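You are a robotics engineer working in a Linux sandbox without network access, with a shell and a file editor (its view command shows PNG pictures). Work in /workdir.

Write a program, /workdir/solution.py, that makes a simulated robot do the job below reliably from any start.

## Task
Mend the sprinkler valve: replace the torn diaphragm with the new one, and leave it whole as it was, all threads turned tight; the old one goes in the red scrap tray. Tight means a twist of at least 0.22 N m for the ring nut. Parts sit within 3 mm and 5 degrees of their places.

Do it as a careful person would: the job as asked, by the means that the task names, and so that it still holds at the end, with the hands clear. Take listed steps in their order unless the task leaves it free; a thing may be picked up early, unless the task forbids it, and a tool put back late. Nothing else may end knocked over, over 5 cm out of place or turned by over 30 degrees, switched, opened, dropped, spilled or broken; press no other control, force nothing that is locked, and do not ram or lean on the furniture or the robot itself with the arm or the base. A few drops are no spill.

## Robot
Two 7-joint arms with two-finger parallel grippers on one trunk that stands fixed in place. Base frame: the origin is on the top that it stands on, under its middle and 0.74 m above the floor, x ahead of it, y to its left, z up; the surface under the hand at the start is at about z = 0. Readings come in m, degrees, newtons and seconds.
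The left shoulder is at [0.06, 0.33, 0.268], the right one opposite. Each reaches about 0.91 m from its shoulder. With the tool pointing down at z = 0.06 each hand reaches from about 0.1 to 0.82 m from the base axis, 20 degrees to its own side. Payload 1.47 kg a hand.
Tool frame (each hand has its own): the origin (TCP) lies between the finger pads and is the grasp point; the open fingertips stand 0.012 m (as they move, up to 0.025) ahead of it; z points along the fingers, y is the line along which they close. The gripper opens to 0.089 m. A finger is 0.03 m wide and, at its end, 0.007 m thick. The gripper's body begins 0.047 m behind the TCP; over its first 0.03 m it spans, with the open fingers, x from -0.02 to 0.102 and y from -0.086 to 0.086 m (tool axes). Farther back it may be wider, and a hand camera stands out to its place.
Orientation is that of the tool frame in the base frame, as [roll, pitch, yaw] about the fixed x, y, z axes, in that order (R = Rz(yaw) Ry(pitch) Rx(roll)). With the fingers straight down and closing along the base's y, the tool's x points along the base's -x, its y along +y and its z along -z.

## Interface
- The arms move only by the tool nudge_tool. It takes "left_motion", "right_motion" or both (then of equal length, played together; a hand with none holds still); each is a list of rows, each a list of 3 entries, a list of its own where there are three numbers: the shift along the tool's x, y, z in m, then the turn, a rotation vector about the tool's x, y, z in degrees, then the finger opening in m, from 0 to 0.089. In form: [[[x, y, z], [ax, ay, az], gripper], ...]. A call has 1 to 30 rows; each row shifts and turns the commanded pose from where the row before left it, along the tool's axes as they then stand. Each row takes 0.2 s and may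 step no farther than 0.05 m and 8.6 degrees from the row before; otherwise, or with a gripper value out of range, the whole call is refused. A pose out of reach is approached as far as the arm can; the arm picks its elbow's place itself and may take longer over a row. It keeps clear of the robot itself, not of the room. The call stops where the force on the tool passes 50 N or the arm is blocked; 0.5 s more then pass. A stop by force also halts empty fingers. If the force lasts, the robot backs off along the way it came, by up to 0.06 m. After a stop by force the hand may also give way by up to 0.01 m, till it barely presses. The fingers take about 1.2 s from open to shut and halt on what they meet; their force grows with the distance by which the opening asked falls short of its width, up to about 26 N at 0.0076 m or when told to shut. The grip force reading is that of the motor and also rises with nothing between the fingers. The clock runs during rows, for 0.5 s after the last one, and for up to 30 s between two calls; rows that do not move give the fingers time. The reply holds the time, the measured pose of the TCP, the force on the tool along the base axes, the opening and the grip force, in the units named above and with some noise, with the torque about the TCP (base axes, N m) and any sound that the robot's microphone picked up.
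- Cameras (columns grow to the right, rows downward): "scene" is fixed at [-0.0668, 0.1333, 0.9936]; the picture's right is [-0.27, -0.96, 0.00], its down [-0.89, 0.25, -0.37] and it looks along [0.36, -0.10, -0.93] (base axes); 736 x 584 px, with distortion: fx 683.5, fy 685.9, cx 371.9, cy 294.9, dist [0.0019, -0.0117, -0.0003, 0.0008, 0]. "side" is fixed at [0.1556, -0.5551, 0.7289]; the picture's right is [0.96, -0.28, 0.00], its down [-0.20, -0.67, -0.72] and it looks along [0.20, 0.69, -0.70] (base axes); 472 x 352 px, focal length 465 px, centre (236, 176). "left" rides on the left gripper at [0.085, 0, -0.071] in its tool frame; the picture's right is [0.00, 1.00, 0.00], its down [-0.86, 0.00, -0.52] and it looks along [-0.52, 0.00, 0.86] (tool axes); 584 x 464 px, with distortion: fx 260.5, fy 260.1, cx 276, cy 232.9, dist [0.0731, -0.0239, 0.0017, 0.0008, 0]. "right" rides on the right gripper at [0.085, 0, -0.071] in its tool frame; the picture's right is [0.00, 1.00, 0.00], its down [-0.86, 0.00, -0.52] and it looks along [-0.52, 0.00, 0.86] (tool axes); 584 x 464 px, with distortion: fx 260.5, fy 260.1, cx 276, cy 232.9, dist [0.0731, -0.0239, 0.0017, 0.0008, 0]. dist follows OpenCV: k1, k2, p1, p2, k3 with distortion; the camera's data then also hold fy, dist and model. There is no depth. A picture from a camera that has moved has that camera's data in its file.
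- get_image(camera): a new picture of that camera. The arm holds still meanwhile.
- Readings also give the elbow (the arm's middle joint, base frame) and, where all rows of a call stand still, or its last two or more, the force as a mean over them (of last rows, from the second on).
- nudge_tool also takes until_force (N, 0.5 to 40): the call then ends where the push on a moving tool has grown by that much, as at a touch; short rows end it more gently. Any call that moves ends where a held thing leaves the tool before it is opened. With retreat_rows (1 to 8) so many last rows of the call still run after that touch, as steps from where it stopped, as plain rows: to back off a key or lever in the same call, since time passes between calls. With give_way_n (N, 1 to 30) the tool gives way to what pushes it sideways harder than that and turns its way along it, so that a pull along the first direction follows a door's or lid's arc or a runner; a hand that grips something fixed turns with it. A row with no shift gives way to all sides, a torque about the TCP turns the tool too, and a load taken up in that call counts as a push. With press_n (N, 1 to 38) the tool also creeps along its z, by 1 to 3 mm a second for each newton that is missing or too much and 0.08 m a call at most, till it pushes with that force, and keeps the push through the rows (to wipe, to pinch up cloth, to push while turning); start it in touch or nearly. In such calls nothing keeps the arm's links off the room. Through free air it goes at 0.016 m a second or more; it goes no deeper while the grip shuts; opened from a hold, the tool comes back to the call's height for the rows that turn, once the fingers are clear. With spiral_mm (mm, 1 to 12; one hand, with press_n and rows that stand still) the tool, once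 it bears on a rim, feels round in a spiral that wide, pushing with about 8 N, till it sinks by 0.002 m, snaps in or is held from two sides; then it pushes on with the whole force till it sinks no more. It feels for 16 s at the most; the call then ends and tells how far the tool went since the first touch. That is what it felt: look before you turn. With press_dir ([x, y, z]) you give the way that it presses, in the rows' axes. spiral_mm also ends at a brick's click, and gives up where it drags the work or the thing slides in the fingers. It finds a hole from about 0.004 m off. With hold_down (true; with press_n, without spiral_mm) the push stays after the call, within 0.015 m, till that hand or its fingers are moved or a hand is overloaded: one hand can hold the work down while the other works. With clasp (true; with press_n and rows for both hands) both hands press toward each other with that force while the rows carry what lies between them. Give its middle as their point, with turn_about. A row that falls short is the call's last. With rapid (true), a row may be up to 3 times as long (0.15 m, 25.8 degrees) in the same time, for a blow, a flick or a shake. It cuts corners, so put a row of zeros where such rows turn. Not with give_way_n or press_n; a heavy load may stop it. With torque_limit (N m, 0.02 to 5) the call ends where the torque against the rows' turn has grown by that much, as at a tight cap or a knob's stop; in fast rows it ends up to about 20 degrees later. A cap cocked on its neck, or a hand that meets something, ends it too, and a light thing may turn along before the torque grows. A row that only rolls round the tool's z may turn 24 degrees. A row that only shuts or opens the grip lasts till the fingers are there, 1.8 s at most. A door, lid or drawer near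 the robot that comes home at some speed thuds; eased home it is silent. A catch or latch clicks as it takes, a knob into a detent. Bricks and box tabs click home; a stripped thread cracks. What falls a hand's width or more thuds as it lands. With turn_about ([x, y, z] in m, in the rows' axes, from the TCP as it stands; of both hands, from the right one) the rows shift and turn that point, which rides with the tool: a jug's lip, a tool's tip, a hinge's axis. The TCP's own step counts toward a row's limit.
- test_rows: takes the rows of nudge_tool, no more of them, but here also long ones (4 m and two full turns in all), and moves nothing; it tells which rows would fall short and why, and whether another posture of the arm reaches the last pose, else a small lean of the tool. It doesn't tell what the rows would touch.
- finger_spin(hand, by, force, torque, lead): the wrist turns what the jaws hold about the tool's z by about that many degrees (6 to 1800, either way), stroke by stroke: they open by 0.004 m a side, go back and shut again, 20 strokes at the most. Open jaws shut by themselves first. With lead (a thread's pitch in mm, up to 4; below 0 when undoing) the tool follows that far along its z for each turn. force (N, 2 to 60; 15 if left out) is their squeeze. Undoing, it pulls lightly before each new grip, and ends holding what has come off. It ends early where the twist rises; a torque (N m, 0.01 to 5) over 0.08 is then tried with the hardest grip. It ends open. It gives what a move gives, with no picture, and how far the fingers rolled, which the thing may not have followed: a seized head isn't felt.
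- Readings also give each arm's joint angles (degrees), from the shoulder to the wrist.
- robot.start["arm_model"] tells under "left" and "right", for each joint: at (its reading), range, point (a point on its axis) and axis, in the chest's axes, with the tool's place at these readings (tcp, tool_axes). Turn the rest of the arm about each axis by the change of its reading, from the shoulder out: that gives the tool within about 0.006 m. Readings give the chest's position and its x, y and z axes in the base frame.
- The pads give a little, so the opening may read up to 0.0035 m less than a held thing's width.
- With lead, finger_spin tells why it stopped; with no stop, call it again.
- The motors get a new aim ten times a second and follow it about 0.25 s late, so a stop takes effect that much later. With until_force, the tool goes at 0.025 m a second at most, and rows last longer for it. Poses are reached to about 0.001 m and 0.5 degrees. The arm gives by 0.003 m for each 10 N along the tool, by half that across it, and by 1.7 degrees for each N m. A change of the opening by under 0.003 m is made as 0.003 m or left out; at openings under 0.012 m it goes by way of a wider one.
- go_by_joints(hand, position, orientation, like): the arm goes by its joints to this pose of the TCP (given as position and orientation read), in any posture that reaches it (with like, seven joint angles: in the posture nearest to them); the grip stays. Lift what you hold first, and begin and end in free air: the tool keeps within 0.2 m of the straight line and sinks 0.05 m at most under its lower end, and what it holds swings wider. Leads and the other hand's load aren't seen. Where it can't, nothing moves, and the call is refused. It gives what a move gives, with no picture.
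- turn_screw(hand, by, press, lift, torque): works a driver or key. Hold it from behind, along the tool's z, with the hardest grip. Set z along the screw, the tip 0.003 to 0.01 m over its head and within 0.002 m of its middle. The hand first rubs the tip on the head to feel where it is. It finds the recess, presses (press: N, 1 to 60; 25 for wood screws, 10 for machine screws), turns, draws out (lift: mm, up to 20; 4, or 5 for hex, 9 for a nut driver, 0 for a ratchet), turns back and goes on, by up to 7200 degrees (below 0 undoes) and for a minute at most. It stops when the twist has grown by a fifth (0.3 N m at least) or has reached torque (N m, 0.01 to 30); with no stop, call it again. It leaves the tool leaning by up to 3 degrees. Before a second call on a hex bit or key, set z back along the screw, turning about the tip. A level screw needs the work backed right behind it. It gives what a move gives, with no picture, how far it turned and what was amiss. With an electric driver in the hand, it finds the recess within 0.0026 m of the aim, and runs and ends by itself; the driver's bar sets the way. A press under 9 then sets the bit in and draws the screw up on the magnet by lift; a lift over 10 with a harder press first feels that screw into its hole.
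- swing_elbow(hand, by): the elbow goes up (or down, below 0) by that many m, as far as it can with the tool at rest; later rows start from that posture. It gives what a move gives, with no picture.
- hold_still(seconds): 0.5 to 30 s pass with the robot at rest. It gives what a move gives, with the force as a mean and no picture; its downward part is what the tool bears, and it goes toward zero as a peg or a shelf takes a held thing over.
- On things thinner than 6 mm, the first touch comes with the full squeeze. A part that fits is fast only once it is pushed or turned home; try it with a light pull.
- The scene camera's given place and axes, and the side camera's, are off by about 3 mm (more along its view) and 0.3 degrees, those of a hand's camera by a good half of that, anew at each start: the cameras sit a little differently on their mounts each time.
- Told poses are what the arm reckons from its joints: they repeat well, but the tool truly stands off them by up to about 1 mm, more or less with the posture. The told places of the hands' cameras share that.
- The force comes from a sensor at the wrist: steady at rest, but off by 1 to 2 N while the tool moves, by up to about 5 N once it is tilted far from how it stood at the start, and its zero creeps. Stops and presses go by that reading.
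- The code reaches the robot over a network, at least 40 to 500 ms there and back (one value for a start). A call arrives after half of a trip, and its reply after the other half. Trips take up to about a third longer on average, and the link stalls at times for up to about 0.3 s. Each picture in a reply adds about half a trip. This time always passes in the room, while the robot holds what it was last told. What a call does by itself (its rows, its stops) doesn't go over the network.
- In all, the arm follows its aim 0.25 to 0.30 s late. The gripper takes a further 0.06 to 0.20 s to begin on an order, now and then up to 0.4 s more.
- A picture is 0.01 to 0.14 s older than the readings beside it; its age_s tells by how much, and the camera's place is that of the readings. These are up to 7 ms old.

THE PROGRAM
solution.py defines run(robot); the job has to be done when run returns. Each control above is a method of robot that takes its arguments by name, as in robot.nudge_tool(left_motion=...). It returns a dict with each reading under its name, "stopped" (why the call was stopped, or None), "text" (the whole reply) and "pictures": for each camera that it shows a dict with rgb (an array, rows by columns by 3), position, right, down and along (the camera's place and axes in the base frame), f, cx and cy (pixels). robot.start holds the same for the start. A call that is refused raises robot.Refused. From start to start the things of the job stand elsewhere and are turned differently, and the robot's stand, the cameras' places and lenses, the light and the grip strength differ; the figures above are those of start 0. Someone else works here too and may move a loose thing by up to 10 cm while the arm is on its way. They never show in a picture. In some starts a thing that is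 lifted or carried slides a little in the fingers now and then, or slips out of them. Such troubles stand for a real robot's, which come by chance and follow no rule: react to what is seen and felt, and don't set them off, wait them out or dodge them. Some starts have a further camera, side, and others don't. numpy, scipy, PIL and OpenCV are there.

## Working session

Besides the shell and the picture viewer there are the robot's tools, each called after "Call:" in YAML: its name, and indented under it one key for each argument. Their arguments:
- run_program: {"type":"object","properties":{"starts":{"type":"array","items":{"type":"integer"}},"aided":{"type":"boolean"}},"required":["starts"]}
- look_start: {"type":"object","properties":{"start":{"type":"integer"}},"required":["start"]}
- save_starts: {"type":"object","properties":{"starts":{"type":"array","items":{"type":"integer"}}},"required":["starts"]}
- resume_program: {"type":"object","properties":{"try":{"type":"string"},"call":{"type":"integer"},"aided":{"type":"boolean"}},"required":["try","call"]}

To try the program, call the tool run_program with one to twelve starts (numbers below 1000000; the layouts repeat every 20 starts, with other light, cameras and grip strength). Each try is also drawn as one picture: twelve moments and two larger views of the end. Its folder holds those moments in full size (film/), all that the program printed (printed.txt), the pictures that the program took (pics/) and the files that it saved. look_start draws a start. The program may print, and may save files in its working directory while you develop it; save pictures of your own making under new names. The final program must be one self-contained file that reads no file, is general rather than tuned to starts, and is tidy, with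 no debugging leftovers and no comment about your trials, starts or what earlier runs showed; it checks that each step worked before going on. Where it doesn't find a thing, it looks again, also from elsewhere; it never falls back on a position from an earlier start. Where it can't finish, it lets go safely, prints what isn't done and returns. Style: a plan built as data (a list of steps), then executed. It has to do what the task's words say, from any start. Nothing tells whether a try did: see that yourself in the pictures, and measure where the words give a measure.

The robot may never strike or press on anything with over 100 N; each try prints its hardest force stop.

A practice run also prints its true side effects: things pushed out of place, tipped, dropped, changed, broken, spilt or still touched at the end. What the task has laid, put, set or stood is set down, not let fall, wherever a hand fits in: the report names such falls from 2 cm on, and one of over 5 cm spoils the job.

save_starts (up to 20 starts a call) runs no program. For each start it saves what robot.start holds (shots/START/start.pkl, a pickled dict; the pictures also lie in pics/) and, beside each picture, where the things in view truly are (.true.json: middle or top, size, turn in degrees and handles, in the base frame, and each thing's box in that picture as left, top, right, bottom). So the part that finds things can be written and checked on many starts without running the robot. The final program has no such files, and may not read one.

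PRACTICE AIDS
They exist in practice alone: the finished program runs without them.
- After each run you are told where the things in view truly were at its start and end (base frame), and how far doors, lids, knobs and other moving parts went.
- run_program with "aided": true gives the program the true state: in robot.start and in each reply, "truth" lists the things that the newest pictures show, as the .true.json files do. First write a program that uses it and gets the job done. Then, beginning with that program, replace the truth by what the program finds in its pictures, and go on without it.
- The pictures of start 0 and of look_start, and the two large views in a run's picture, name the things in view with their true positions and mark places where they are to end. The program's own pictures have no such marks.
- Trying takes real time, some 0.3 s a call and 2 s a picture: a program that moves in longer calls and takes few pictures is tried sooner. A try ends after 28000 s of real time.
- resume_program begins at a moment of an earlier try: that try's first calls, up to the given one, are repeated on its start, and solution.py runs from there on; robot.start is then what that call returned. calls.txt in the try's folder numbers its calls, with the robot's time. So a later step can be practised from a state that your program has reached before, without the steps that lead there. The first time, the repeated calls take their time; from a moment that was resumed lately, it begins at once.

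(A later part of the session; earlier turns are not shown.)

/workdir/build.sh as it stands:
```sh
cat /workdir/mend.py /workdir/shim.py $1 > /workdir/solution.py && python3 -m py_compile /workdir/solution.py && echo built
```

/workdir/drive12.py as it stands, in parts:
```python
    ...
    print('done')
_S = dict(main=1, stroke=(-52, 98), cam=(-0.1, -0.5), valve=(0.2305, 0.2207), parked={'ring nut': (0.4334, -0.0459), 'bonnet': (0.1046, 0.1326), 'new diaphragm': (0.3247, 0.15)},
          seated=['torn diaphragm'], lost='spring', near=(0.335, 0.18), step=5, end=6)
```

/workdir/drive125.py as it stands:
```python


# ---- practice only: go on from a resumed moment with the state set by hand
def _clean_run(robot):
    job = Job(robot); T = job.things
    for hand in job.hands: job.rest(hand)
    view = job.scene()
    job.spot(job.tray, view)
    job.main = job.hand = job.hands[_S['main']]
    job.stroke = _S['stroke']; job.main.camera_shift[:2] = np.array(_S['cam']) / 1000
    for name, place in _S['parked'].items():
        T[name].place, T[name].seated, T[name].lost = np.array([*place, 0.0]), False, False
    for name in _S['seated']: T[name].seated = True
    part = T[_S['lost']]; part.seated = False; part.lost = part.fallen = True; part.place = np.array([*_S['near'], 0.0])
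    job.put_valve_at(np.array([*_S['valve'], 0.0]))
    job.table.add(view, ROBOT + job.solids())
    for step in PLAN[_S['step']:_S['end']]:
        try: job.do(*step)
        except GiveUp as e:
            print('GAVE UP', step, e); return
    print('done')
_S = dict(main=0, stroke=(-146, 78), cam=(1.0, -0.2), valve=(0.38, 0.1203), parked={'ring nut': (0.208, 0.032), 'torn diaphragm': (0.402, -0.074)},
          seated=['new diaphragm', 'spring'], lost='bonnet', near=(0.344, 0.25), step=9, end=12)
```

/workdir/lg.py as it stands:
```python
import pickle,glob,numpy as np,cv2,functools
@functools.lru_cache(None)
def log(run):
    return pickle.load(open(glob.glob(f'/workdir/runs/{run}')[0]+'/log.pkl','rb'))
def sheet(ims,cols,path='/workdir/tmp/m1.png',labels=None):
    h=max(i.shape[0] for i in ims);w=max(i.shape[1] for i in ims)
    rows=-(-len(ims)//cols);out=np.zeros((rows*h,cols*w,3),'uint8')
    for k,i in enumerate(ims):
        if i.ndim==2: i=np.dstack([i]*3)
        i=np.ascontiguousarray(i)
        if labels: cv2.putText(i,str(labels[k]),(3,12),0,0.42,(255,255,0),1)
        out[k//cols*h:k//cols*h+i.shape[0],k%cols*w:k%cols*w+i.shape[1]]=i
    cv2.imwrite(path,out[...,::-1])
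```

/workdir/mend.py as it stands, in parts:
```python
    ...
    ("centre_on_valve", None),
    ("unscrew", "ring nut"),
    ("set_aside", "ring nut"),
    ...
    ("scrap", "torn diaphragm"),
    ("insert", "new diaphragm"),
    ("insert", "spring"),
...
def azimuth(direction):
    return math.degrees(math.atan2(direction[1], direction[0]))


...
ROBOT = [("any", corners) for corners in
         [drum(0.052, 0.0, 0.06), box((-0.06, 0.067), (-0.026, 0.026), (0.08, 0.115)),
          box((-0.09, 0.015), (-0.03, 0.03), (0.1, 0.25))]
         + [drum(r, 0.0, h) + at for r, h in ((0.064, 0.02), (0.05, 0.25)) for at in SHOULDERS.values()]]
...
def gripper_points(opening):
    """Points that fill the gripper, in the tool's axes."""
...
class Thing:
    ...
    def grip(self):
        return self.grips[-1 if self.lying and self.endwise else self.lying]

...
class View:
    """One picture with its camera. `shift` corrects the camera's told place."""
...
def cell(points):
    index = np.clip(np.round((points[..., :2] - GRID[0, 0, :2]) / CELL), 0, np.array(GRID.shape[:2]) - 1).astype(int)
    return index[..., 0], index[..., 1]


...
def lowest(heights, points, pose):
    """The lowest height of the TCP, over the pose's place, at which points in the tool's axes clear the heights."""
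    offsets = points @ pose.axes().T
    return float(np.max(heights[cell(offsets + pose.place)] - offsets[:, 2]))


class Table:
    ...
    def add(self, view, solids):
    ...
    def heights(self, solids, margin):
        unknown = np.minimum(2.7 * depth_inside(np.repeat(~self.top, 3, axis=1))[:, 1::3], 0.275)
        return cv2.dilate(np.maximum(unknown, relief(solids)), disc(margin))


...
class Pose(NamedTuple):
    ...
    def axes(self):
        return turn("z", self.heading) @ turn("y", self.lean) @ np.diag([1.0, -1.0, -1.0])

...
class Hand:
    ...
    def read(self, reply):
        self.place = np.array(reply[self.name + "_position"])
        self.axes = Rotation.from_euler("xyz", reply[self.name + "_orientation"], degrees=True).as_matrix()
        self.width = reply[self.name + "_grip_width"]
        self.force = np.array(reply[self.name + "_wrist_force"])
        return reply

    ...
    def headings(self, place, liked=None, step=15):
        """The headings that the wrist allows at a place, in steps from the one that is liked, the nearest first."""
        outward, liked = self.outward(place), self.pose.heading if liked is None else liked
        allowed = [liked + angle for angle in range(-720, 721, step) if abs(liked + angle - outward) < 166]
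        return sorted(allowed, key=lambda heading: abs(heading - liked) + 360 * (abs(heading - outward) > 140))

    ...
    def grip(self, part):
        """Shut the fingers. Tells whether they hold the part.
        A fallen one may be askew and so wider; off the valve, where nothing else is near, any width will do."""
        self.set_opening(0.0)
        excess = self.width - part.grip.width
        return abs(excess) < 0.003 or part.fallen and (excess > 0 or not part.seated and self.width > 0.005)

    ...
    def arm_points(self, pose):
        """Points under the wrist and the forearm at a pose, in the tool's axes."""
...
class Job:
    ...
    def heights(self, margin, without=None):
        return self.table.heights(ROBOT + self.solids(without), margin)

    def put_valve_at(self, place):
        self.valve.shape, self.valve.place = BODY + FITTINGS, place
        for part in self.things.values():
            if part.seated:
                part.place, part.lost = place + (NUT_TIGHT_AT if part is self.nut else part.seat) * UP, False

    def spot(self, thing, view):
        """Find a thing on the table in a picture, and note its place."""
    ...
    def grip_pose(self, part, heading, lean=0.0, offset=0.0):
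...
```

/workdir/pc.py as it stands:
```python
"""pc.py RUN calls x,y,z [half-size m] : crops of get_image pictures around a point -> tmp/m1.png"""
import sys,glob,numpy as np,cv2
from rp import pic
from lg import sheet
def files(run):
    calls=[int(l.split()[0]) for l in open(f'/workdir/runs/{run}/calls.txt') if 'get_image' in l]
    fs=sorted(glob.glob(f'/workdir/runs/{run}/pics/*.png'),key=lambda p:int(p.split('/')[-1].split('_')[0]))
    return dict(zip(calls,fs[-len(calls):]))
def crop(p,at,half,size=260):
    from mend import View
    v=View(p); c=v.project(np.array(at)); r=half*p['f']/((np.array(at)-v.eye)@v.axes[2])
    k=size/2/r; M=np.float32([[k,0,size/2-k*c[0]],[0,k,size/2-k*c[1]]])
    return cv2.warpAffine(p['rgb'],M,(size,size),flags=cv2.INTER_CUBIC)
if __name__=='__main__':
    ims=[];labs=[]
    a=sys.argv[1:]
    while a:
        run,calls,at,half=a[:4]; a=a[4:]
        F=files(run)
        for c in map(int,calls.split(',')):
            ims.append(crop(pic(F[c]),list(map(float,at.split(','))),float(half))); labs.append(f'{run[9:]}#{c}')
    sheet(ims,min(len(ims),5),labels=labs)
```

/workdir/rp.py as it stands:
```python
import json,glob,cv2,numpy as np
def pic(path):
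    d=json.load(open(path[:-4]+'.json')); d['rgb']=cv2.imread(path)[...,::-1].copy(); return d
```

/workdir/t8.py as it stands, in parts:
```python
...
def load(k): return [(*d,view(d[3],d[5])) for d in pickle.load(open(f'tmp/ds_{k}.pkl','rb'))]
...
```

```bash
cd /workdir; cat > t20.py <<'EOF'
import pickle, numpy as np, cv2
from mend import *
from pc import files
from rp import pic
class R: start = pickle.load(open('shots/12/start.pkl','rb'))
F = files('039_start12'); print(list(F)[:6])
job = Job(R); T = job.things
view = View(pic(F[4])); job.spot(job.tray, view)
job.main = job.hand = job.hands[1]
for name, place in {'ring nut': (0.4334, -0.0459), 'bonnet': (0.1046, 0.1326), 'new diaphragm': (0.3247, 0.15)}.items():
    T[name].place, T[name].seated, T[name].lost = np.array([*place, 0.0]), False, False
part = T['spring']; part.seated=False; part.lost = part.fallen = True; part.place=np.array([.335,.18,0])
job.put_valve_at(np.array([0.2305, 0.2207, 0.0]))
job.table.add(view, ROBOT + job.solids())
v = View(pic(F[8])); print(job.spot(part, v), part.place, part.axes[:,2])
H = job.heights(0.0)
cv2.imwrite('tmp/m1.png', cv2.resize(np.uint8(255*np.sqrt(H/0.28))[::-1,::-1], None, fx=3, fy=3, interpolation=cv2.INTER_NEAREST))
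part.endwise=True
solids = job.solids(part)
room = job.table.heights(solids, 0.0)
tight = job.table.heights([s for s in solids if s[0] not in ("board", "red", "grey")], 0.0)
along = azimuth(-part.axes[:,2])
for h in job.hand.headings(part.place, along+90, 180):
  for lean in (0,20,-20):
    for off in (0,.007,-.007):
        g = job.grip_pose(part, h, lean, off); pts = gripper_points(part.grip.opening)
        o = pts @ g.axes().T; need = tight[cell(o+g.place)] - o[:,2]; i = np.argmax(need)
        print(round(h), lean, off, np.round(g.place,3), 'tight %.3f'%need[i], np.round(o[i]+g.place,3), 'arm %.3f'%lowest(room, job.hand.arm_points(g), g))
EOF
python3 t20.py
```

```text
[3, 9, 12, 55, 133, 137]Traceback (most recent call last):
  File "/workdir/t20.py", line 8, in <module>
    view = View(pic(F[4])); job.spot(job.tray, view)
                    ~^^^
KeyError: 4
```

View /workdir/tmp/m1.png

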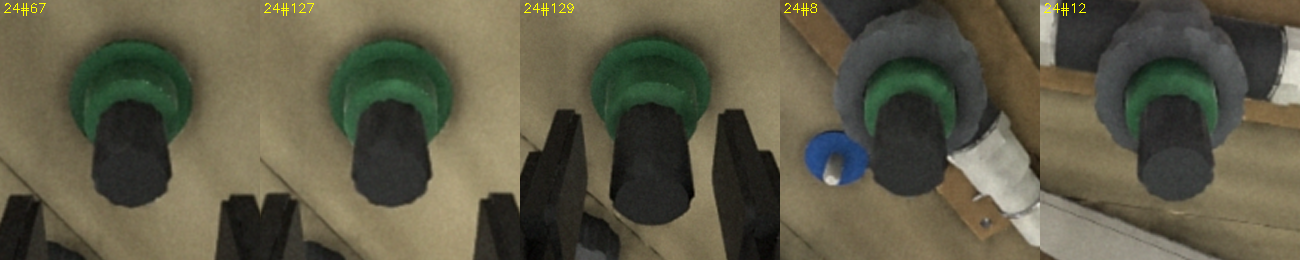

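```bash
cd /workdir; ls runs/039_start12/pics | head -12; python3 - <<'EOF'
s=open('t20.py').read()
s=s.replace("F = files('039_start12'); print(list(F)[:6])","import glob; fs=sorted(glob.glob('runs/039_start12/pics/*.png')); sc=[f for f in fs if 'scene' in f and not '/000' in f]; i=fs.index(sc[-0]); print(fs[:8]); F={4:fs[i],8:fs[i+1]}")
open('t20.py','w').write(s)
EOF
python3 t20.py
```

```text
2406_scene.json
2406_scene.png
271_scene.json
271_scene.png
276_right.json
276_right.png
291_right.json
291_right.png
294_right.json
294_right.png
3647_left.json
3647_left.png
['runs/039_start12/pics/2406_scene.png', 'runs/039_start12/pics/271_scene.png', 'runs/039_start12/pics/276_right.png', 'runs/039_start12/pics/291_right.png', 'runs/039_start12/pics/294_right.png', 'runs/039_start12/pics/3647_left.png', 'runs/039_start12/pics/372_scene.png', 'runs/039_start12/pics/4160_scene.png']
True [0.27201392 0.22216269 0.008     ] [-6.94658370e-01 -7.19339800e-01  2.22044605e-16]
136 0 0 [0.264 0.214 0.028] tight 0.146 [0.202 0.301 0.081] arm 0.059
136 0 0.007 [0.259 0.218 0.028] tight 0.141 [0.209 0.294 0.081] arm 0.048
136 0 -0.007 [0.269 0.209 0.028] tight 0.141 [0.207 0.296 0.081] arm 0.070
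136 20 0 [0.258 0.219 0.031] tight 0.169 [0.21  0.293 0.057] arm 0.109
136 20 0.007 [0.253 0.224 0.031] tight 0.180 [0.205 0.298 0.057] arm 0.120
136 20 -0.007 [0.262 0.215 0.031] tight 0.179 [0.203 0.3   0.051] arm 0.098
136 -20 0 [0.27  0.208 0.031] tight 0.128 [0.24  0.169 0.054] arm 0.049
136 -20 0.007 [0.265 0.212 0.031] tight 0.131 [0.239 0.17  0.052] arm 0.055
136 -20 -0.007 [0.275 0.203 0.031] tight 0.126 [0.24  0.169 0.056] arm 0.044
-44 0 0 [0.264 0.214 0.028] tight 0.128 [0.241 0.168 0.051] arm 0.059
-44 0 0.007 [0.269 0.209 0.028] tight 0.128 [0.242 0.167 0.051] arm 0.070
-44 0 -0.007 [0.259 0.218 0.028] tight 0.111 [0.233 0.168 0.057] arm 0.048
-44 20 0 [0.27  0.208 0.031] tight 0.128 [0.24  0.169 0.054] arm 0.049
-44 20 0.007 [0.275 0.203 0.031] tight 0.126 [0.24  0.169 0.056] arm 0.044
-44 20 -0.007 [0.265 0.212 0.031] tight 0.131 [0.239 0.17  0.052] arm 0.055
-44 -20 0 [0.258 0.219 0.031] tight 0.103 [0.237 0.207 0.005] arm 0.109
-44 -20 0.007 [0.262 0.215 0.031] tight 0.103 [0.257 0.178 0.015] arm 0.098
-44 -20 -0.007 [0.253 0.224 0.031] tight 0.108 [0.228 0.216 0.02 ] arm 0.120
```

```bash
cd /workdir; sed -i "s#F={4:fs\[i\],8:fs\[i+1\]}#F={4:'runs/039_start12/pics/271_scene.png',8:'runs/039_start12/pics/276_right.png'}#; s#print(fs\[:8\]); ##" t20.py; python3 t20.py; python3 - <<'EOF'
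import cv2,numpy as np
a=cv2.imread('/workdir/tmp/m1.png'); b=cv2.imread('/workdir/runs/039_start12/pics/276_right.png')
b=cv2.resize(b,None,fx=a.shape[0]/b.shape[0],fy=a.shape[0]/b.shape[0])
cv2.imwrite('/workdir/tmp/m2.png',np.hstack([a,b]))
EOF
```

```text
True [0.28680689 0.18206941 0.008     ] [-3.48994967e-02 -9.99390827e-01  2.22044605e-16]
178 0 0 [0.286 0.17  0.028] tight 0.055 [0.232 0.192 0.081] arm 0.005
178 0 0.007 [0.279 0.17  0.028] tight 0.076 [0.225 0.192 0.081] arm 0.027
178 0 -0.007 [0.293 0.17  0.028] tight 0.076 [0.222 0.192 0.081] arm -0.016
178 20 0 [0.278 0.17  0.031] tight 0.093 [0.224 0.192 0.068] arm 0.059
178 20 0.007 [0.271 0.171 0.031] tight 0.099 [0.234 0.126 0.066] arm 0.055
178 20 -0.007 [0.284 0.17  0.031] tight 0.077 [0.214 0.161 0.062] arm 0.066
178 -20 0 [0.295 0.17  0.031] tight 0.038 [0.272 0.142 0.015] arm -0.053
178 -20 0.007 [0.288 0.17  0.031] tight 0.049 [0.224 0.192 0.111] arm -0.064
178 -20 -0.007 [0.301 0.17  0.031] tight 0.035 [0.225 0.192 0.126] arm -0.032
-2 0 0 [0.286 0.17  0.028] tight 0.045 [0.27  0.141 0.005] arm 0.005
-2 0 0.007 [0.293 0.17  0.028] tight 0.034 [0.277 0.142 0.005] arm -0.016
-2 0 -0.007 [0.279 0.17  0.028] tight 0.056 [0.265 0.198 0.005] arm 0.027
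-2 20 0 [0.295 0.17  0.031] tight 0.038 [0.272 0.142 0.015] arm -0.053
-2 20 0.007 [0.301 0.17  0.031] tight 0.033 [0.307 0.146 0.005] arm -0.032
-2 20 -0.007 [0.288 0.17  0.031] tight 0.047 [0.265 0.141 0.015] arm -0.064
-2 -20 0 [0.278 0.17  0.031] tight 0.082 [0.238 0.125 0.073] arm 0.059
-2 -20 0.007 [0.284 0.17  0.031] tight 0.072 [0.225 0.224 0.089] arm 0.066
-2 -20 -0.007 [0.271 0.171 0.031] tight 0.099 [0.234 0.126 0.066] arm 0.055
```

View /workdir/tmp/m2.png

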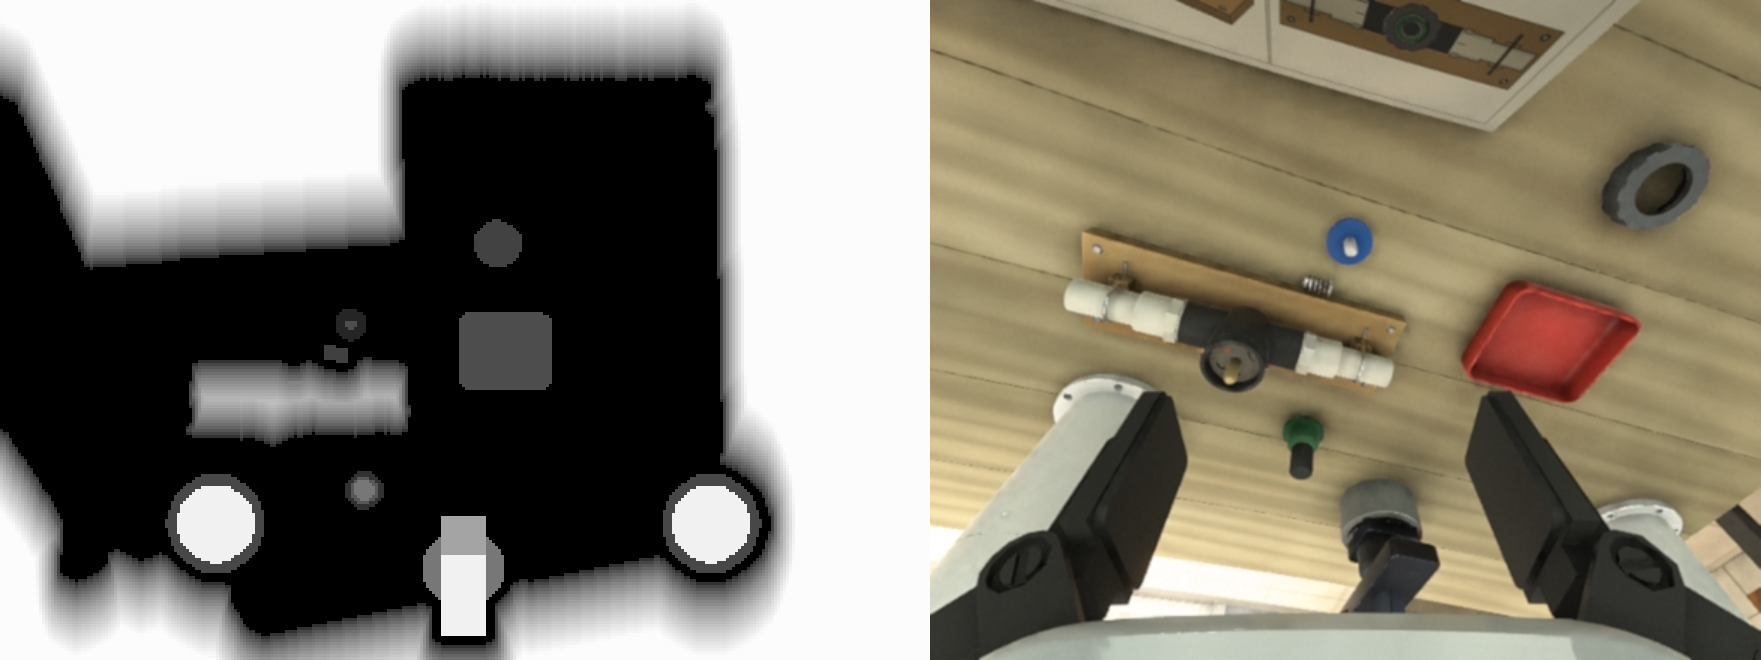

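```bash
cd /workdir; sed -i "s/    job.put_valve_at(np.array/    job.valve.lost = False; job.put_valve_at(np.array/" drive.tmpl drive12.py drive125.py; sed -i "s/^job.put_valve_at/job.valve.lost=False; job.put_valve_at/" t20.py; python3 t20.py; sed -i 's/^_S = dict/ATTEMPTS = 6\n_S = dict/' drive12.py; sh build.sh drive12.py
```

```text
True [0.28680689 0.18206941 0.008     ] [-3.48994967e-02 -9.99390827e-01  2.22044605e-16]
178 0 0 [0.286 0.17  0.028] tight 0.023 [0.295 0.145 0.005] arm -0.022
178 0 0.007 [0.279 0.17  0.028] tight 0.023 [0.288 0.146 0.005] arm 0.002
178 0 -0.007 [0.293 0.17  0.028] tight 0.029 [0.308 0.146 0.005] arm -0.022
178 20 0 [0.278 0.17  0.031] tight 0.067 [0.257 0.214 0.048] arm 0.022
178 20 0.007 [0.271 0.171 0.031] tight 0.072 [0.253 0.206 0.042] arm 0.022
178 20 -0.007 [0.284 0.17  0.031] tight 0.050 [0.256 0.216 0.064] arm 0.022
178 -20 0 [0.295 0.17  0.031] tight 0.027 [0.3   0.147 0.005] arm -0.053
178 -20 0.007 [0.288 0.17  0.031] tight 0.027 [0.294 0.147 0.005] arm -0.060
178 -20 -0.007 [0.301 0.17  0.031] tight 0.033 [0.307 0.146 0.005] arm -0.032
-2 0 0 [0.286 0.17  0.028] tight 0.023 [0.278 0.195 0.005] arm -0.022
-2 0 0.007 [0.293 0.17  0.028] tight 0.029 [0.308 0.146 0.005] arm -0.022
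-2 0 -0.007 [0.279 0.17  0.028] tight 0.023 [0.271 0.195 0.005] arm 0.002
-2 20 0 [0.295 0.17  0.031] tight 0.027 [0.302 0.193 0.005] arm -0.053
-2 20 0.007 [0.301 0.17  0.031] tight 0.033 [0.307 0.146 0.005] arm -0.032
-2 20 -0.007 [0.288 0.17  0.031] tight 0.027 [0.295 0.193 0.005] arm -0.060
-2 -20 0 [0.278 0.17  0.031] tight 0.067 [0.257 0.214 0.048] arm 0.022
-2 -20 0.007 [0.284 0.17  0.031] tight 0.050 [0.256 0.216 0.064] arm 0.022
-2 -20 -0.007 [0.271 0.171 0.031] tight 0.072 [0.253 0.206 0.042] arm 0.022
built
```

Call:
resume_program:
  try: "028_start12"
  call: 239
  aided: true

```text
start 12: the program ran to its end; ended at 285 s after 42 calls; force stops 0; side effects: none; picture: runs/040_start12/film.png
truly, at the start (base frame, m): new diaphragm middle [0.327, 0.154, 0.014], turned -153.0 degrees; valve bonnet middle [0.23, 0.22, 0.107], turned -90.0 degrees; ring nut middle [0.23, 0.22, 0.082], turned -90.0 degrees; red scrap tray top [0.29, -0.05, 0.004], turned -90.0 degrees; leaflet middle [0.513, 0.301, 0.133], turned -86.0 degrees; red scrap tray middle [0.29, -0.05, 0.013], turned -90.0 degrees
truly, at the end (base frame, m): new diaphragm middle [0.327, 0.154, 0.014], turned -153.0 degrees; valve spring middle [0.338, 0.056, 0.008], turned 0.0 degrees; valve bonnet middle [0.104, 0.131, 0.032], turned -126.0 degrees; ring nut middle [0.433, -0.047, 0.01], turned 91.0 degrees; torn diaphragm middle [0.23, 0.22, 0.084], turned -90.0 degrees; red scrap tray top [0.29, -0.05, 0.004], turned -90.0 degrees; red scrap tray middle [0.29, -0.05, 0.013], turned -90.0 degrees; leaflet middle [0.513, 0.301, 0.133], turned -86.0 degrees
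set aside spring: the fingers did not get hold of it; trying again
set aside spring: the fingers did not get hold of it; trying again
done
```

```bash
cd /workdir; grep -v ' test ' runs/040_start12/trace.txt | sed "s/\['stops so far: 1'\]//" | cut -c1-170 | head -90
```

```text
      #1 t216 l 2r  p[0.2795, 0.5005, 0.3999] w0.0887 F[0.0, 0.1, 0.2] Tz0.00 j4,7 [120, 95]  
      #2 t218 r 8r  p[0.321, 0.1818, 0.3301] w0.0000 F[0.2, -0.1, -0.3] Tz0.01 j4,7 [74, -46]  
      #3 t223 r 21r  p[0.2816, -0.5017, 0.3987] w0.0000 F[0.1, 0.2, -0.1] Tz0.01 j4,7 [120, -42]  
      #4 pic scene [('iaphragm', [0.327, 0.154, 0.014], 0), ('e spring', [0.283, 0.169, 0.008], 90), ('e bonnet', [0.104, 0.131, 0.032], 0), ('ring nut', [0.433, -0.047, 
    search red [('0.95', [0.289, -0.055, 0.0], [0.0, 0.0, 1.0]), ('0.95', [0.289, -0.055, 0.0], [0.0, 0.0, 1.0]), ('0.95', [0.289, -0.055, 0.0], [0.0, 0.0, 1.0])]
    spot ('tray', True, [0.2892, -0.0554, 0.0])
STEP ('set_aside', 'spring') call 4 t 223.2
      #6 t232 r 30r  p[0.3223, 0.0262, 0.0763] w0.0887 F[-0.1, 0.2, 0.3] Tz0.00 j4,7 [134, 46]  
      #7 t235 r 12r  p[0.3341, 0.1802, 0.2406] w0.0887 F[0.2, 0.2, 0.2] Tz0.01 j4,7 [87, 56]  
    approach ('right', [0.335, 0.18, 0.24], 17, -45, 0.0)
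      #8 pic right [('iaphragm', [0.327, 0.154, 0.014], 0), ('e spring', [0.283, 0.169, 0.008], 90), ('e bonnet', [0.104, 0.131, 0.032], 0), ('ring nut', [0.433, -0.047, 
    search coil [('0.75', [0.485, 0.068, 0.008], [-0.9, 0.4, 0.0]), ('0.74', [0.462, 0.079, 0.008], [0.9, -0.4, 0.0]), ('0.74', [0.463, 0.079, 0.008], [0.9, -0.4, 0.0])]
    spot ('spring', True, [0.2805, 0.1594, 0.008])
    approach None
    approach None
    approach None
      #10 t239 r 10r  p[0.2904, 0.1688, 0.0868] w0.0461 F[0.2, 0.0, 0.2] Tz0.00 j4,7 [108, 96]  
    approach ('right', [0.2906, 0.169, 0.0278], -16, -81, 0)
      #11 pic right [('iaphragm', [0.327, 0.154, 0.014], 0), ('e spring', [0.283, 0.169, 0.008], 90), ('e bonnet', [0.104, 0.131, 0.032], 0), ('ring nut', [0.433, -0.047,
    search coil [('0.61', [0.286, 0.158, 0.008], [-0.0, 1.0, 0.0]), ('0.61', [0.285, 0.181, 0.008], [0.0, -1.0, 0.0]), ('0.61', [0.285, 0.181, 0.008], [0.0, -1.0, 0.0])]
    spot ('spring', True, [0.2861, 0.1575, 0.008])
      #12 t244 r 16r {'until_force': 5} p[0.2921, 0.1683, 0.0397] w0.0464 F[0.1, -0.2, 1.1] Tz0.01 j4,7 [108, 98] stopped in row 15 (right hand): the force on the tool ch
      #13 t245 r 1r  p[0.2922, 0.1681, 0.0426] w0.0461 F[0.1, 0.2, 0.0] Tz0.00 j4,7 [108, 98]  
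      #14 t246 r 1r  p[0.2922, 0.1678, 0.0423] w0.0000 F[0.0, 0.3, 0.3] Tz0.01 j4,7 [109, 98]  
      #15 t248 r 1r  p[0.2921, 0.1678, 0.0423] w0.0455 F[0.0, 0.1, 0.2] Tz0.01 j4,7 [109, 98]  
      #16 t250 r 5r  p[0.2919, 0.1676, 0.0923] w0.0455 F[0.0, 0.4, 0.2] Tz0.01 j4,7 [108, 95]  
set aside spring: the fingers did not get hold of it; trying again
      #18 t253 r 10r  p[0.2303, 0.2205, 0.1435] w0.0316 F[0.0, 0.2, 0.5] Tz0.01 j4,7 [98, 102]  
    approach ('right', [0.2305, 0.2207, 0.1093], -16, -89, 0.0)
      #19 t256 r 10r {'until_force': 5} p[0.2301, 0.2206, 0.1094] w0.0316 F[0.1, 0.4, 0.3] Tz0.00 j4,7 [99, 103]  
      #20 t257 r 1r  p[0.2301, 0.2206, 0.1095] w0.0081 F[0.0, 0.3, 0.2] Tz0.00 j4,7 [100, 103]  
      #21 t258 r 1r  p[0.2301, 0.2206, 0.1094] w0.0319 F[0.1, 0.2, 0.4] Tz0.00 j4,7 [100, 103]  
      #22 t260 r 5r  p[0.2309, 0.2202, 0.1597] w0.0319 F[-0.1, 0.1, 0.1] Tz0.01 j4,7 [96, 101]  
set aside spring: the fingers did not get hold of it; trying again
      #24 t262 r 8r  p[0.2309, 0.2207, 0.2399] w0.0887 F[0.0, 0.5, 0.3] Tz0.01 j4,7 [88, 99]  
    approach ('right', [0.2305, 0.2207, 0.24], -16, -89, 0.0)
      #25 pic right [('iaphragm', [0.327, 0.154, 0.014], 0), ('e spring', [0.283, 0.169, 0.008], 90), ('e bonnet', [0.104, 0.131, 0.032], 0), ('ring nut', [0.433, -0.047,
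    search coil [('0.61', [0.287, 0.182, 0.008], [-0.1, -1.0, 0.0]), ('0.61', [0.285, 0.158, 0.008], [0.1, 1.0, 0.0]), ('0.61', [0.285, 0.158, 0.008], [0.1, 1.0, 0.0])]
    spot ('spring', True, [0.2867, 0.1823, 0.008])
    approach None
    approach None
    approach None
      #27 t266 r 12r  p[0.2941, 0.1695, 0.0915] w0.0455 F[-0.1, 0.1, 0.3] Tz0.02 j4,7 [97, 68]  
    approach ('right', [0.2943, 0.1697, 0.0314], -4, -69, 20)
      #28 pic right [('iaphragm', [0.327, 0.154, 0.014], 0), ('e spring', [0.283, 0.169, 0.008], 90), ('e bonnet', [0.104, 0.131, 0.032], 0), ('ring nut', [0.433, -0.047,
    search coil [('0.51', [0.279, 0.182, 0.008], [-0.1, -1.0, 0.0]), ('0.51', [0.278, 0.158, 0.008], [0.0, 1.0, 0.0]), ('0.51', [0.278, 0.182, 0.008], [-0.0, -1.0, 0.0])]
    spot ('spring', True, [0.2789, 0.1822, 0.008])
      #29 t272 r 16r {'until_force': 5} p[0.2951, 0.1698, 0.0344] w0.0455 F[0.4, -0.1, 1.3] Tz0.04 j4,7 [98, 69] stopped in row 16 (right hand): the force on the tool cha
      #30 t272 r 1r  p[0.2948, 0.1694, 0.0379] w0.0455 F[0.1, 0.2, 0.4] Tz0.03 j4,7 [98, 69]  
      #31 t274 r 1r  p[0.2947, 0.1694, 0.0377] w0.0249 F[-0.2, 0.1, 0.4] Tz0.02 j4,7 [98, 69]  
      #32 t275 r 3r {'until_force': 12} p[0.2948, 0.1695, 0.0526] w0.0249 F[0.0, 0.1, 0.4] Tz0.02 j4,7 [98, 69]  
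      #38 t279 r 11r  p[0.3488, 0.0545, 0.0666] w0.0249 F[-0.1, 0.0, 0.6] Tz0.01 j4,7 [113, 55]  
    approach ('right', [0.3479, 0.055, 0.0379], -4, -57, 20.0)
      #39 t282 r 26r {'until_force': 4} p[0.3481, 0.0557, 0.0375] w0.0249 F[-0.1, 0.0, 1.0] Tz0.02 j4,7 [113, 56] stopped in row 13 (right hand): the force on the tool ch
    lower ('gap -0.4', 'xy err', [0.2, 0.7], 'foot', [1.9, -12.4, 30.9])
      #40 t283 r 1r  p[0.348, 0.0557, 0.0375] w0.0464 F[-0.2, 0.2, 0.4] Tz0.01 j4,7 [113, 56]  
      #41 t285 r 4r  p[0.3482, 0.0547, 0.0827] w0.0464 F[0.1, 0.0, 0.3] Tz0.02 j4,7 [113, 55]  
      #42 pic right [('iaphragm', [0.327, 0.154, 0.014], 0), ('e spring', [0.338, 0.056, 0.008], 90), ('e bonnet', [0.104, 0.131, 0.032], 0), ('ring nut', [0.433, -0.047,
    search coil [('0.47', [0.334, 0.045, 0.008], [0.1, 1.0, 0.0]), ('0.47', [0.334, 0.045, 0.008], [0.1, 1.0, 0.0]), ('0.47', [0.336, 0.069, 0.008], [-0.1, -1.0, 0.0])]
    spot ('spring', True, [0.3358, 0.0685, 0.008])
done
```

```bash
cd /workdir; cp mend.py old_mend_041.py; sh build.sh
```

```text
built
```

Call:
run_program:
  starts: [132,152,172,131,133,134,135,136,137,138,139,150]

```text
start 132: the program ran to its end; ended at 12 s after 13 calls; force stops 0; side effects: none; picture: runs/041_start132/film.png
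truly, at the start (base frame, m): new diaphragm middle [0.327, 0.154, 0.014], turned -153.0 degrees; valve bonnet middle [0.23, 0.22, 0.107], turned -90.0 degrees; ring nut middle [0.23, 0.22, 0.082], turned -90.0 degrees; red scrap tray top [0.29, -0.05, 0.004], turned -90.0 degrees; red scrap tray middle [0.29, -0.05, 0.013], turned -90.0 degrees; leaflet middle [0.513, 0.301, 0.133], turned -86.0 degrees
truly, at the end (base frame, m): new diaphragm middle [0.327, 0.154, 0.014], turned -153.0 degrees; valve bonnet middle [0.23, 0.22, 0.107], turned -90.0 degrees; ring nut middle [0.23, 0.22, 0.082], turned -90.0 degrees; red scrap tray top [0.29, -0.05, 0.004], turned -90.0 degrees; leaflet middle [0.513, 0.301, 0.133], turned -86.0 degrees
Stopped at 'centre on valve': there is no room to turn the nut.
Not done: centre on valve, unscrew ring nut, set aside ring nut, set aside bonnet, set aside spring, scrap torn diaphragm, insert new diaphragm, inser

start 152: the program ran to its end; ended at 17 s after 13 calls; force stops 0; side effects: none; picture: runs/041_start152/film.png
truly, at the start (base frame, m): new diaphragm middle [0.327, 0.154, 0.014], turned -153.0 degrees; valve bonnet middle [0.23, 0.22, 0.107], turned -90.0 degrees; ring nut middle [0.23, 0.22, 0.082], turned -90.0 degrees; red scrap tray top [0.29, -0.05, 0.004], turned -90.0 degrees; leaflet middle [0.513, 0.301, 0.133], turned -86.0 degrees; red scrap tray middle [0.29, -0.05, 0.013], turned -90.0 degrees
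truly, at the end (base frame, m): new diaphragm middle [0.327, 0.154, 0.014], turned -153.0 degrees; valve bonnet middle [0.23, 0.22, 0.107], turned -90.0 degrees; ring nut middle [0.23, 0.22, 0.082], turned -90.0 degrees; red scrap tray top [0.29, -0.05, 0.004], turned -90.0 degrees; leaflet middle [0.513, 0.301, 0.133], turned -86.0 degrees
Stopped at 'centre on valve': there is no room to turn the nut.
Not done: centre on valve, unscrew ring nut, set aside ring nut, set aside bonnet, set aside spring, scrap torn diaphragm, insert new diaphragm, inser

start 172: the program ran to its end; ended at 12 s after 12 calls; force stops 0; side effects: none; picture: runs/041_start172/film.png
truly, at the start (base frame, m): new diaphragm middle [0.327, 0.154, 0.014], turned -153.0 degrees; valve bonnet middle [0.23, 0.22, 0.107], turned -90.0 degrees; ring nut middle [0.23, 0.22, 0.082], turned -90.0 degrees; red scrap tray top [0.29, -0.05, 0.004], turned -90.0 degrees; leaflet middle [0.513, 0.301, 0.133], turned -86.0 degrees; red scrap tray middle [0.29, -0.05, 0.013], turned -90.0 degrees
truly, at the end (base frame, m): new diaphragm middle [0.327, 0.154, 0.014], turned -153.0 degrees; valve bonnet middle [0.23, 0.22, 0.107], turned -90.0 degrees; ring nut middle [0.23, 0.22, 0.082], turned -90.0 degrees; red scrap tray top [0.29, -0.05, 0.004], turned -90.0 degrees; leaflet middle [0.513, 0.301, 0.133], turned -86.0 degrees
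Stopped at 'centre on valve': there is no room to turn the nut.
Not done: centre on valve, unscrew ring nut, set aside ring nut, set aside bonnet, set aside spring, scrap torn diaphragm, insert new diaphragm, inser

start 131: the program ran to its end; ended at 484 s after 215 calls; force stops 0; side effects: none; picture: runs/041_start131/film.png
truly, at the start (base frame, m): new diaphragm middle [0.221, -0.166, 0.014], turned -31.0 degrees; valve bonnet middle [0.28, 0.07, 0.107], turned -90.0 degrees; ring nut middle [0.28, 0.07, 0.082], turned -90.0 degrees; red scrap tray top [0.34, -0.2, 0.004], turned -90.0 degrees; red scrap tray middle [0.34, -0.2, 0.013], turned -90.0 degrees; leaflet middle [0.544, 0.143, 0.133], turned -102.0 degrees
truly, at the end (base frame, m): new diaphragm middle [0.28, 0.07, 0.084], turned -28.0 degrees; valve bonnet middle [0.28, 0.069, 0.107], turned -99.0 degrees; ring nut middle [0.28, 0.07, 0.082], turned 80.0 degrees; torn diaphragm middle [0.341, -0.2, 0.018], turned -90.0 degrees; red scrap tray top [0.34, -0.2, 0.004], turned -90.0 degrees; leaflet middle [0.544, 0.143, 0.133], turned -102.0 degrees; red scrap tray middle [0.34, -0.2, 0.013], turned -90.0 degrees
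insert new diaphragm: it is not where it was; trying again
insert bonnet: it did not sink into its seat; trying again
The valve is mended and tight, and the torn diaphragm is in the scrap tray.

start 133: the program ran to its end; ended at 391 s after 188 calls; force stops 0; side effects: none; picture: runs/041_start133/film.png
truly, at the start (base frame, m): new diaphragm middle [0.212, -0.009, 0.014], turned 147.0 degrees; valve bonnet middle [0.38, 0.12, 0.107], turned -90.0 degrees; ring nut middle [0.38, 0.12, 0.082], turned -90.0 degrees; red scrap tray top [0.282, -0.142, 0.004], turned -131.0 degrees; red scrap tray middle [0.282, -0.142, 0.013], turned -131.0 degrees; leaflet middle [0.607, 0.096, 0.133], turned -106.0 degrees
truly, at the end (base frame, m): new diaphragm middle [0.38, 0.12, 0.084], turned 147.0 degrees; valve bonnet middle [0.38, 0.12, 0.107], turned -90.0 degrees; ring nut middle [0.38, 0.12, 0.082], turned 77.0 degrees; torn diaphragm middle [0.282, -0.142, 0.018], turned -105.0 degrees; red scrap tray top [0.282, -0.142, 0.004], turned -131.0 degrees; leaflet middle [0.607, 0.096, 0.133], turned -106.0 degrees; red scrap tray middle [0.282, -0.142, 0.013], turned -131.0 degrees
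The valve is mended and tight, and the torn diaphragm is in the scrap tray.

start 134: the program ran to its end; ended at 377 s after 187 calls; force stops 0; side effects: none; picture: runs/041_start134/film.png
truly, at the start (base frame, m): new diaphragm middle [0.289, -0.11, 0.014], turned -34.0 degrees; valve bonnet middle [0.33, 0.12, 0.107], turned -90.0 degrees; ring nut middle [0.33, 0.12, 0.082], turned -90.0 degrees; red scrap tray top [0.39, -0.15, 0.004], turned -90.0 degrees; leaflet middle [0.542, 0.233, 0.133], turned -91.0 degrees; red scrap tray middle [0.39, -0.15, 0.013], turned -90.0 degrees
truly, at the end (base frame, m): new diaphragm middle [0.33, 0.12, 0.084], turned -34.0 degrees; valve bonnet middle [0.33, 0.12, 0.107], turned -89.0 degrees; ring nut middle [0.33, 0.12, 0.082], turned 116.0 degrees; torn diaphragm middle [0.391, -0.149, 0.018], turned -90.0 degrees; red scrap tray top [0.39, -0.15, 0.004], turned -90.0 degrees; leaflet middle [0.542, 0.233, 0.133], turned -91.0 degrees; red scrap tray middle [0.39, -0.15, 0.013], turned -90.0 degrees
insert new diaphragm: it is not where it was; trying again
The valve is mended and tight, and the torn diaphragm is in the scrap tray.

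start 135: the program ran to its end; ended at 392 s after 196 calls; force stops 0; side effects: none; picture: runs/041_start135/film.png
truly, at the start (base frame, m): new diaphragm middle [0.147, 0.031, 0.014], turned 69.0 degrees; valve bonnet middle [0.23, 0.07, 0.107], turned -90.0 degrees; ring nut middle [0.23, 0.07, 0.082], turned -90.0 degrees; red scrap tray top [0.186, -0.182, 0.004], turned -153.0 degrees; leaflet middle [0.472, -0.028, 0.133], turned -100.0 degrees; red scrap tray middle [0.186, -0.182, 0.013], turned -153.0 degrees
truly, at the end (base frame, m): new diaphragm middle [0.23, 0.07, 0.084], turned 69.0 degrees; valve bonnet middle [0.23, 0.069, 0.107], turned -90.0 degrees; ring nut middle [0.23, 0.07, 0.082], turned 82.0 degrees; torn diaphragm middle [0.187, -0.181, 0.018], turned -92.0 degrees; red scrap tray top [0.186, -0.182, 0.004], turned -153.0 degrees; leaflet middle [0.472, -0.028, 0.133], turned -100.0 degrees; red scrap tray middle [0.186, -0.182, 0.013], turned -153.0 degrees
set aside bonnet: it slipped out of the fingers; trying again
The valve is mended and tight, and the torn diaphragm is in the scrap tray.

start 136: the program ran to its end; ended at 425 s after 207 calls; force stops 0; side effects: none; picture: runs/041_start136/film.png
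truly, at the start (base frame, m): new diaphragm middle [0.128, -0.024, 0.014], turned 162.0 degrees; valve bonnet middle [0.33, 0.12, 0.107], turned -90.0 degrees; ring nut middle [0.33, 0.12, 0.082], turned -90.0 degrees; red scrap tray top [0.279, -0.174, 0.004], turned 150.0 degrees; leaflet middle [0.575, 0.032, 0.133], turned -93.0 degrees; red scrap tray middle [0.279, -0.174, 0.013], turned 150.0 degrees
truly, at the end (base frame, m): new diaphragm middle [0.33, 0.12, 0.084], turned 166.0 degrees; valve bonnet middle [0.33, 0.12, 0.107], turned -91.0 degrees; ring nut middle [0.33, 0.12, 0.082], turned 76.0 degrees; torn diaphragm middle [0.279, -0.175, 0.018], turned -89.0 degrees; red scrap tray top [0.279, -0.174, 0.004], turned 150.0 degrees; leaflet middle [0.575, 0.032, 0.133], turned -93.0 degrees; red scrap tray middle [0.279, -0.174, 0.013], turned 150.0 degrees
insert new diaphragm: it did not sink into its seat; trying again
The valve is mended and tight, and the torn diaphragm is in the scrap tray.

start 137: the program ran to its end; ended at 454 s after 211 calls; force stops 0; side effects: none; picture: runs/041_start137/film.png
truly, at the start (base frame, m): new diaphragm middle [0.061, -0.209, 0.014], turned 3.0 degrees; valve bonnet middle [0.18, 0.07, 0.107], turned -90.0 degrees; ring nut middle [0.18, 0.07, 0.082], turned -90.0 degrees; red scrap tray top [0.24, -0.2, 0.004], turned -90.0 degrees; leaflet middle [0.391, 0.101, 0.133], turned -96.0 degrees; red scrap tray middle [0.24, -0.2, 0.013], turned -90.0 degrees
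truly, at the end (base frame, m): new diaphragm middle [0.18, 0.07, 0.084], turned 168.0 degrees; valve bonnet middle [0.18, 0.07, 0.107], turned -89.0 degrees; ring nut middle [0.18, 0.07, 0.082], turned 131.0 degrees; torn diaphragm middle [0.24, -0.2, 0.018], turned -90.0 degrees; red scrap tray top [0.24, -0.2, 0.004], turned -90.0 degrees; leaflet middle [0.391, 0.101, 0.133], turned -96.0 degrees; red scrap tray middle [0.24, -0.2, 0.013], turned -90.0 degrees
insert new diaphragm: it has to be taken anew, straight and by the main hand; trying again
screw on ring nut: it is not where it was; trying again
The valve is mended and tight, and the torn diaphragm is in the scrap tray.

start 138: the program ran to its end; ended at 406 s after 187 calls; force stops 0; side effects: none; picture: runs/041_start138/film.png
truly, at the start (base frame, m): new diaphragm middle [0.316, 0.018, 0.014], turned 141.0 degrees; valve bonnet middle [0.23, 0.07, 0.107], turned -90.0 degrees; ring nut middle [0.23, 0.07, 0.082], turned -90.0 degrees; red scrap tray top [0.29, -0.2, 0.004], turned -90.0 degrees; leaflet middle [0.494, 0.038, 0.133], turned -80.0 degrees; red scrap tray middle [0.29, -0.2, 0.013], turned -90.0 degrees
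truly, at the end (base frame, m): new diaphragm middle [0.23, 0.069, 0.084], turned 143.0 degrees; valve bonnet middle [0.23, 0.07, 0.107], turned -90.0 degrees; ring nut middle [0.23, 0.07, 0.082], turned 77.0 degrees; torn diaphragm middle [0.29, -0.2, 0.018], turned -89.0 degrees; red scrap tray top [0.29, -0.2, 0.004], turned -90.0 degrees; leaflet middle [0.494, 0.038, 0.133], turned -80.0 degrees; red scrap tray middle [0.29, -0.2, 0.013], turned -90.0 degrees
insert new diaphragm: it is not where it was; trying again
The valve is mended and tight, and the torn diaphragm is in the scrap tray.

start 139: the program ran to its end; ended at 412 s after 188 calls; force stops 0; side effects: none; picture: runs/041_start139/film.png
truly, at the start (base frame, m): new diaphragm middle [0.369, -0.095, 0.014], turned 77.0 degrees; valve bonnet middle [0.28, 0.07, 0.107], turned -90.0 degrees; ring nut middle [0.28, 0.07, 0.082], turned -90.0 degrees; red scrap tray top [0.172, -0.125, 0.004], turned -45.0 degrees; red scrap tray middle [0.172, -0.125, 0.013], turned -45.0 degrees; leaflet middle [0.538, 0.144, 0.133], turned -89.0 degrees
truly, at the end (base frame, m): new diaphragm middle [0.28, 0.07, 0.084], turned 77.0 degrees; valve bonnet middle [0.28, 0.07, 0.107], turned -89.0 degrees; ring nut middle [0.28, 0.07, 0.082], turned 77.0 degrees; torn diaphragm middle [0.17, -0.125, 0.018], turned -90.0 degrees; red scrap tray top [0.172, -0.126, 0.004], turned -45.0 degrees; leaflet middle [0.538, 0.144, 0.133], turned -89.0 degrees; red scrap tray middle [0.172, -0.126, 0.013], turned -45.0 degrees
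The valve is mended and tight, and the torn diaphragm is in the scrap tray.

start 150: the program ran to its end; ended at 425 s after 243 calls; force stops 0; side effects: none; picture: runs/041_start150/film.png
truly, at the start (base frame, m): new diaphragm middle [0.089, -0.048, 0.014], turned 15.0 degrees; valve bonnet middle [0.23, 0.17, 0.107], turned -90.0 degrees; ring nut middle [0.23, 0.17, 0.082], turned -90.0 degrees; red scrap tray top [0.202, -0.103, 0.004], turned 90.0 degrees; leaflet middle [0.453, 0.2, 0.133], turned -76.0 degrees
truly, at the end (base frame, m): new diaphragm middle [0.229, 0.17, 0.084], turned 74.0 degrees; valve bonnet middle [0.23, 0.17, 0.107], turned -166.0 degrees; ring nut middle [0.23, 0.17, 0.082], turned -142.0 degrees; torn diaphragm middle [0.202, -0.104, 0.018], turned -91.0 degrees; red scrap tray top [0.202, -0.103, 0.004], turned 90.0 degrees; leaflet middle [0.453, 0.2, 0.133], turned -76.0 degrees; red scrap tray middle [0.202, -0.103, 0.013], turned 90.0 degrees
insert new diaphragm: it is not where it was; trying again
insert new diaphragm: it has to be taken anew, straight and by the main hand; trying again
The valve is mended and tight, and the torn diaphragm is in the scrap tray.
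```

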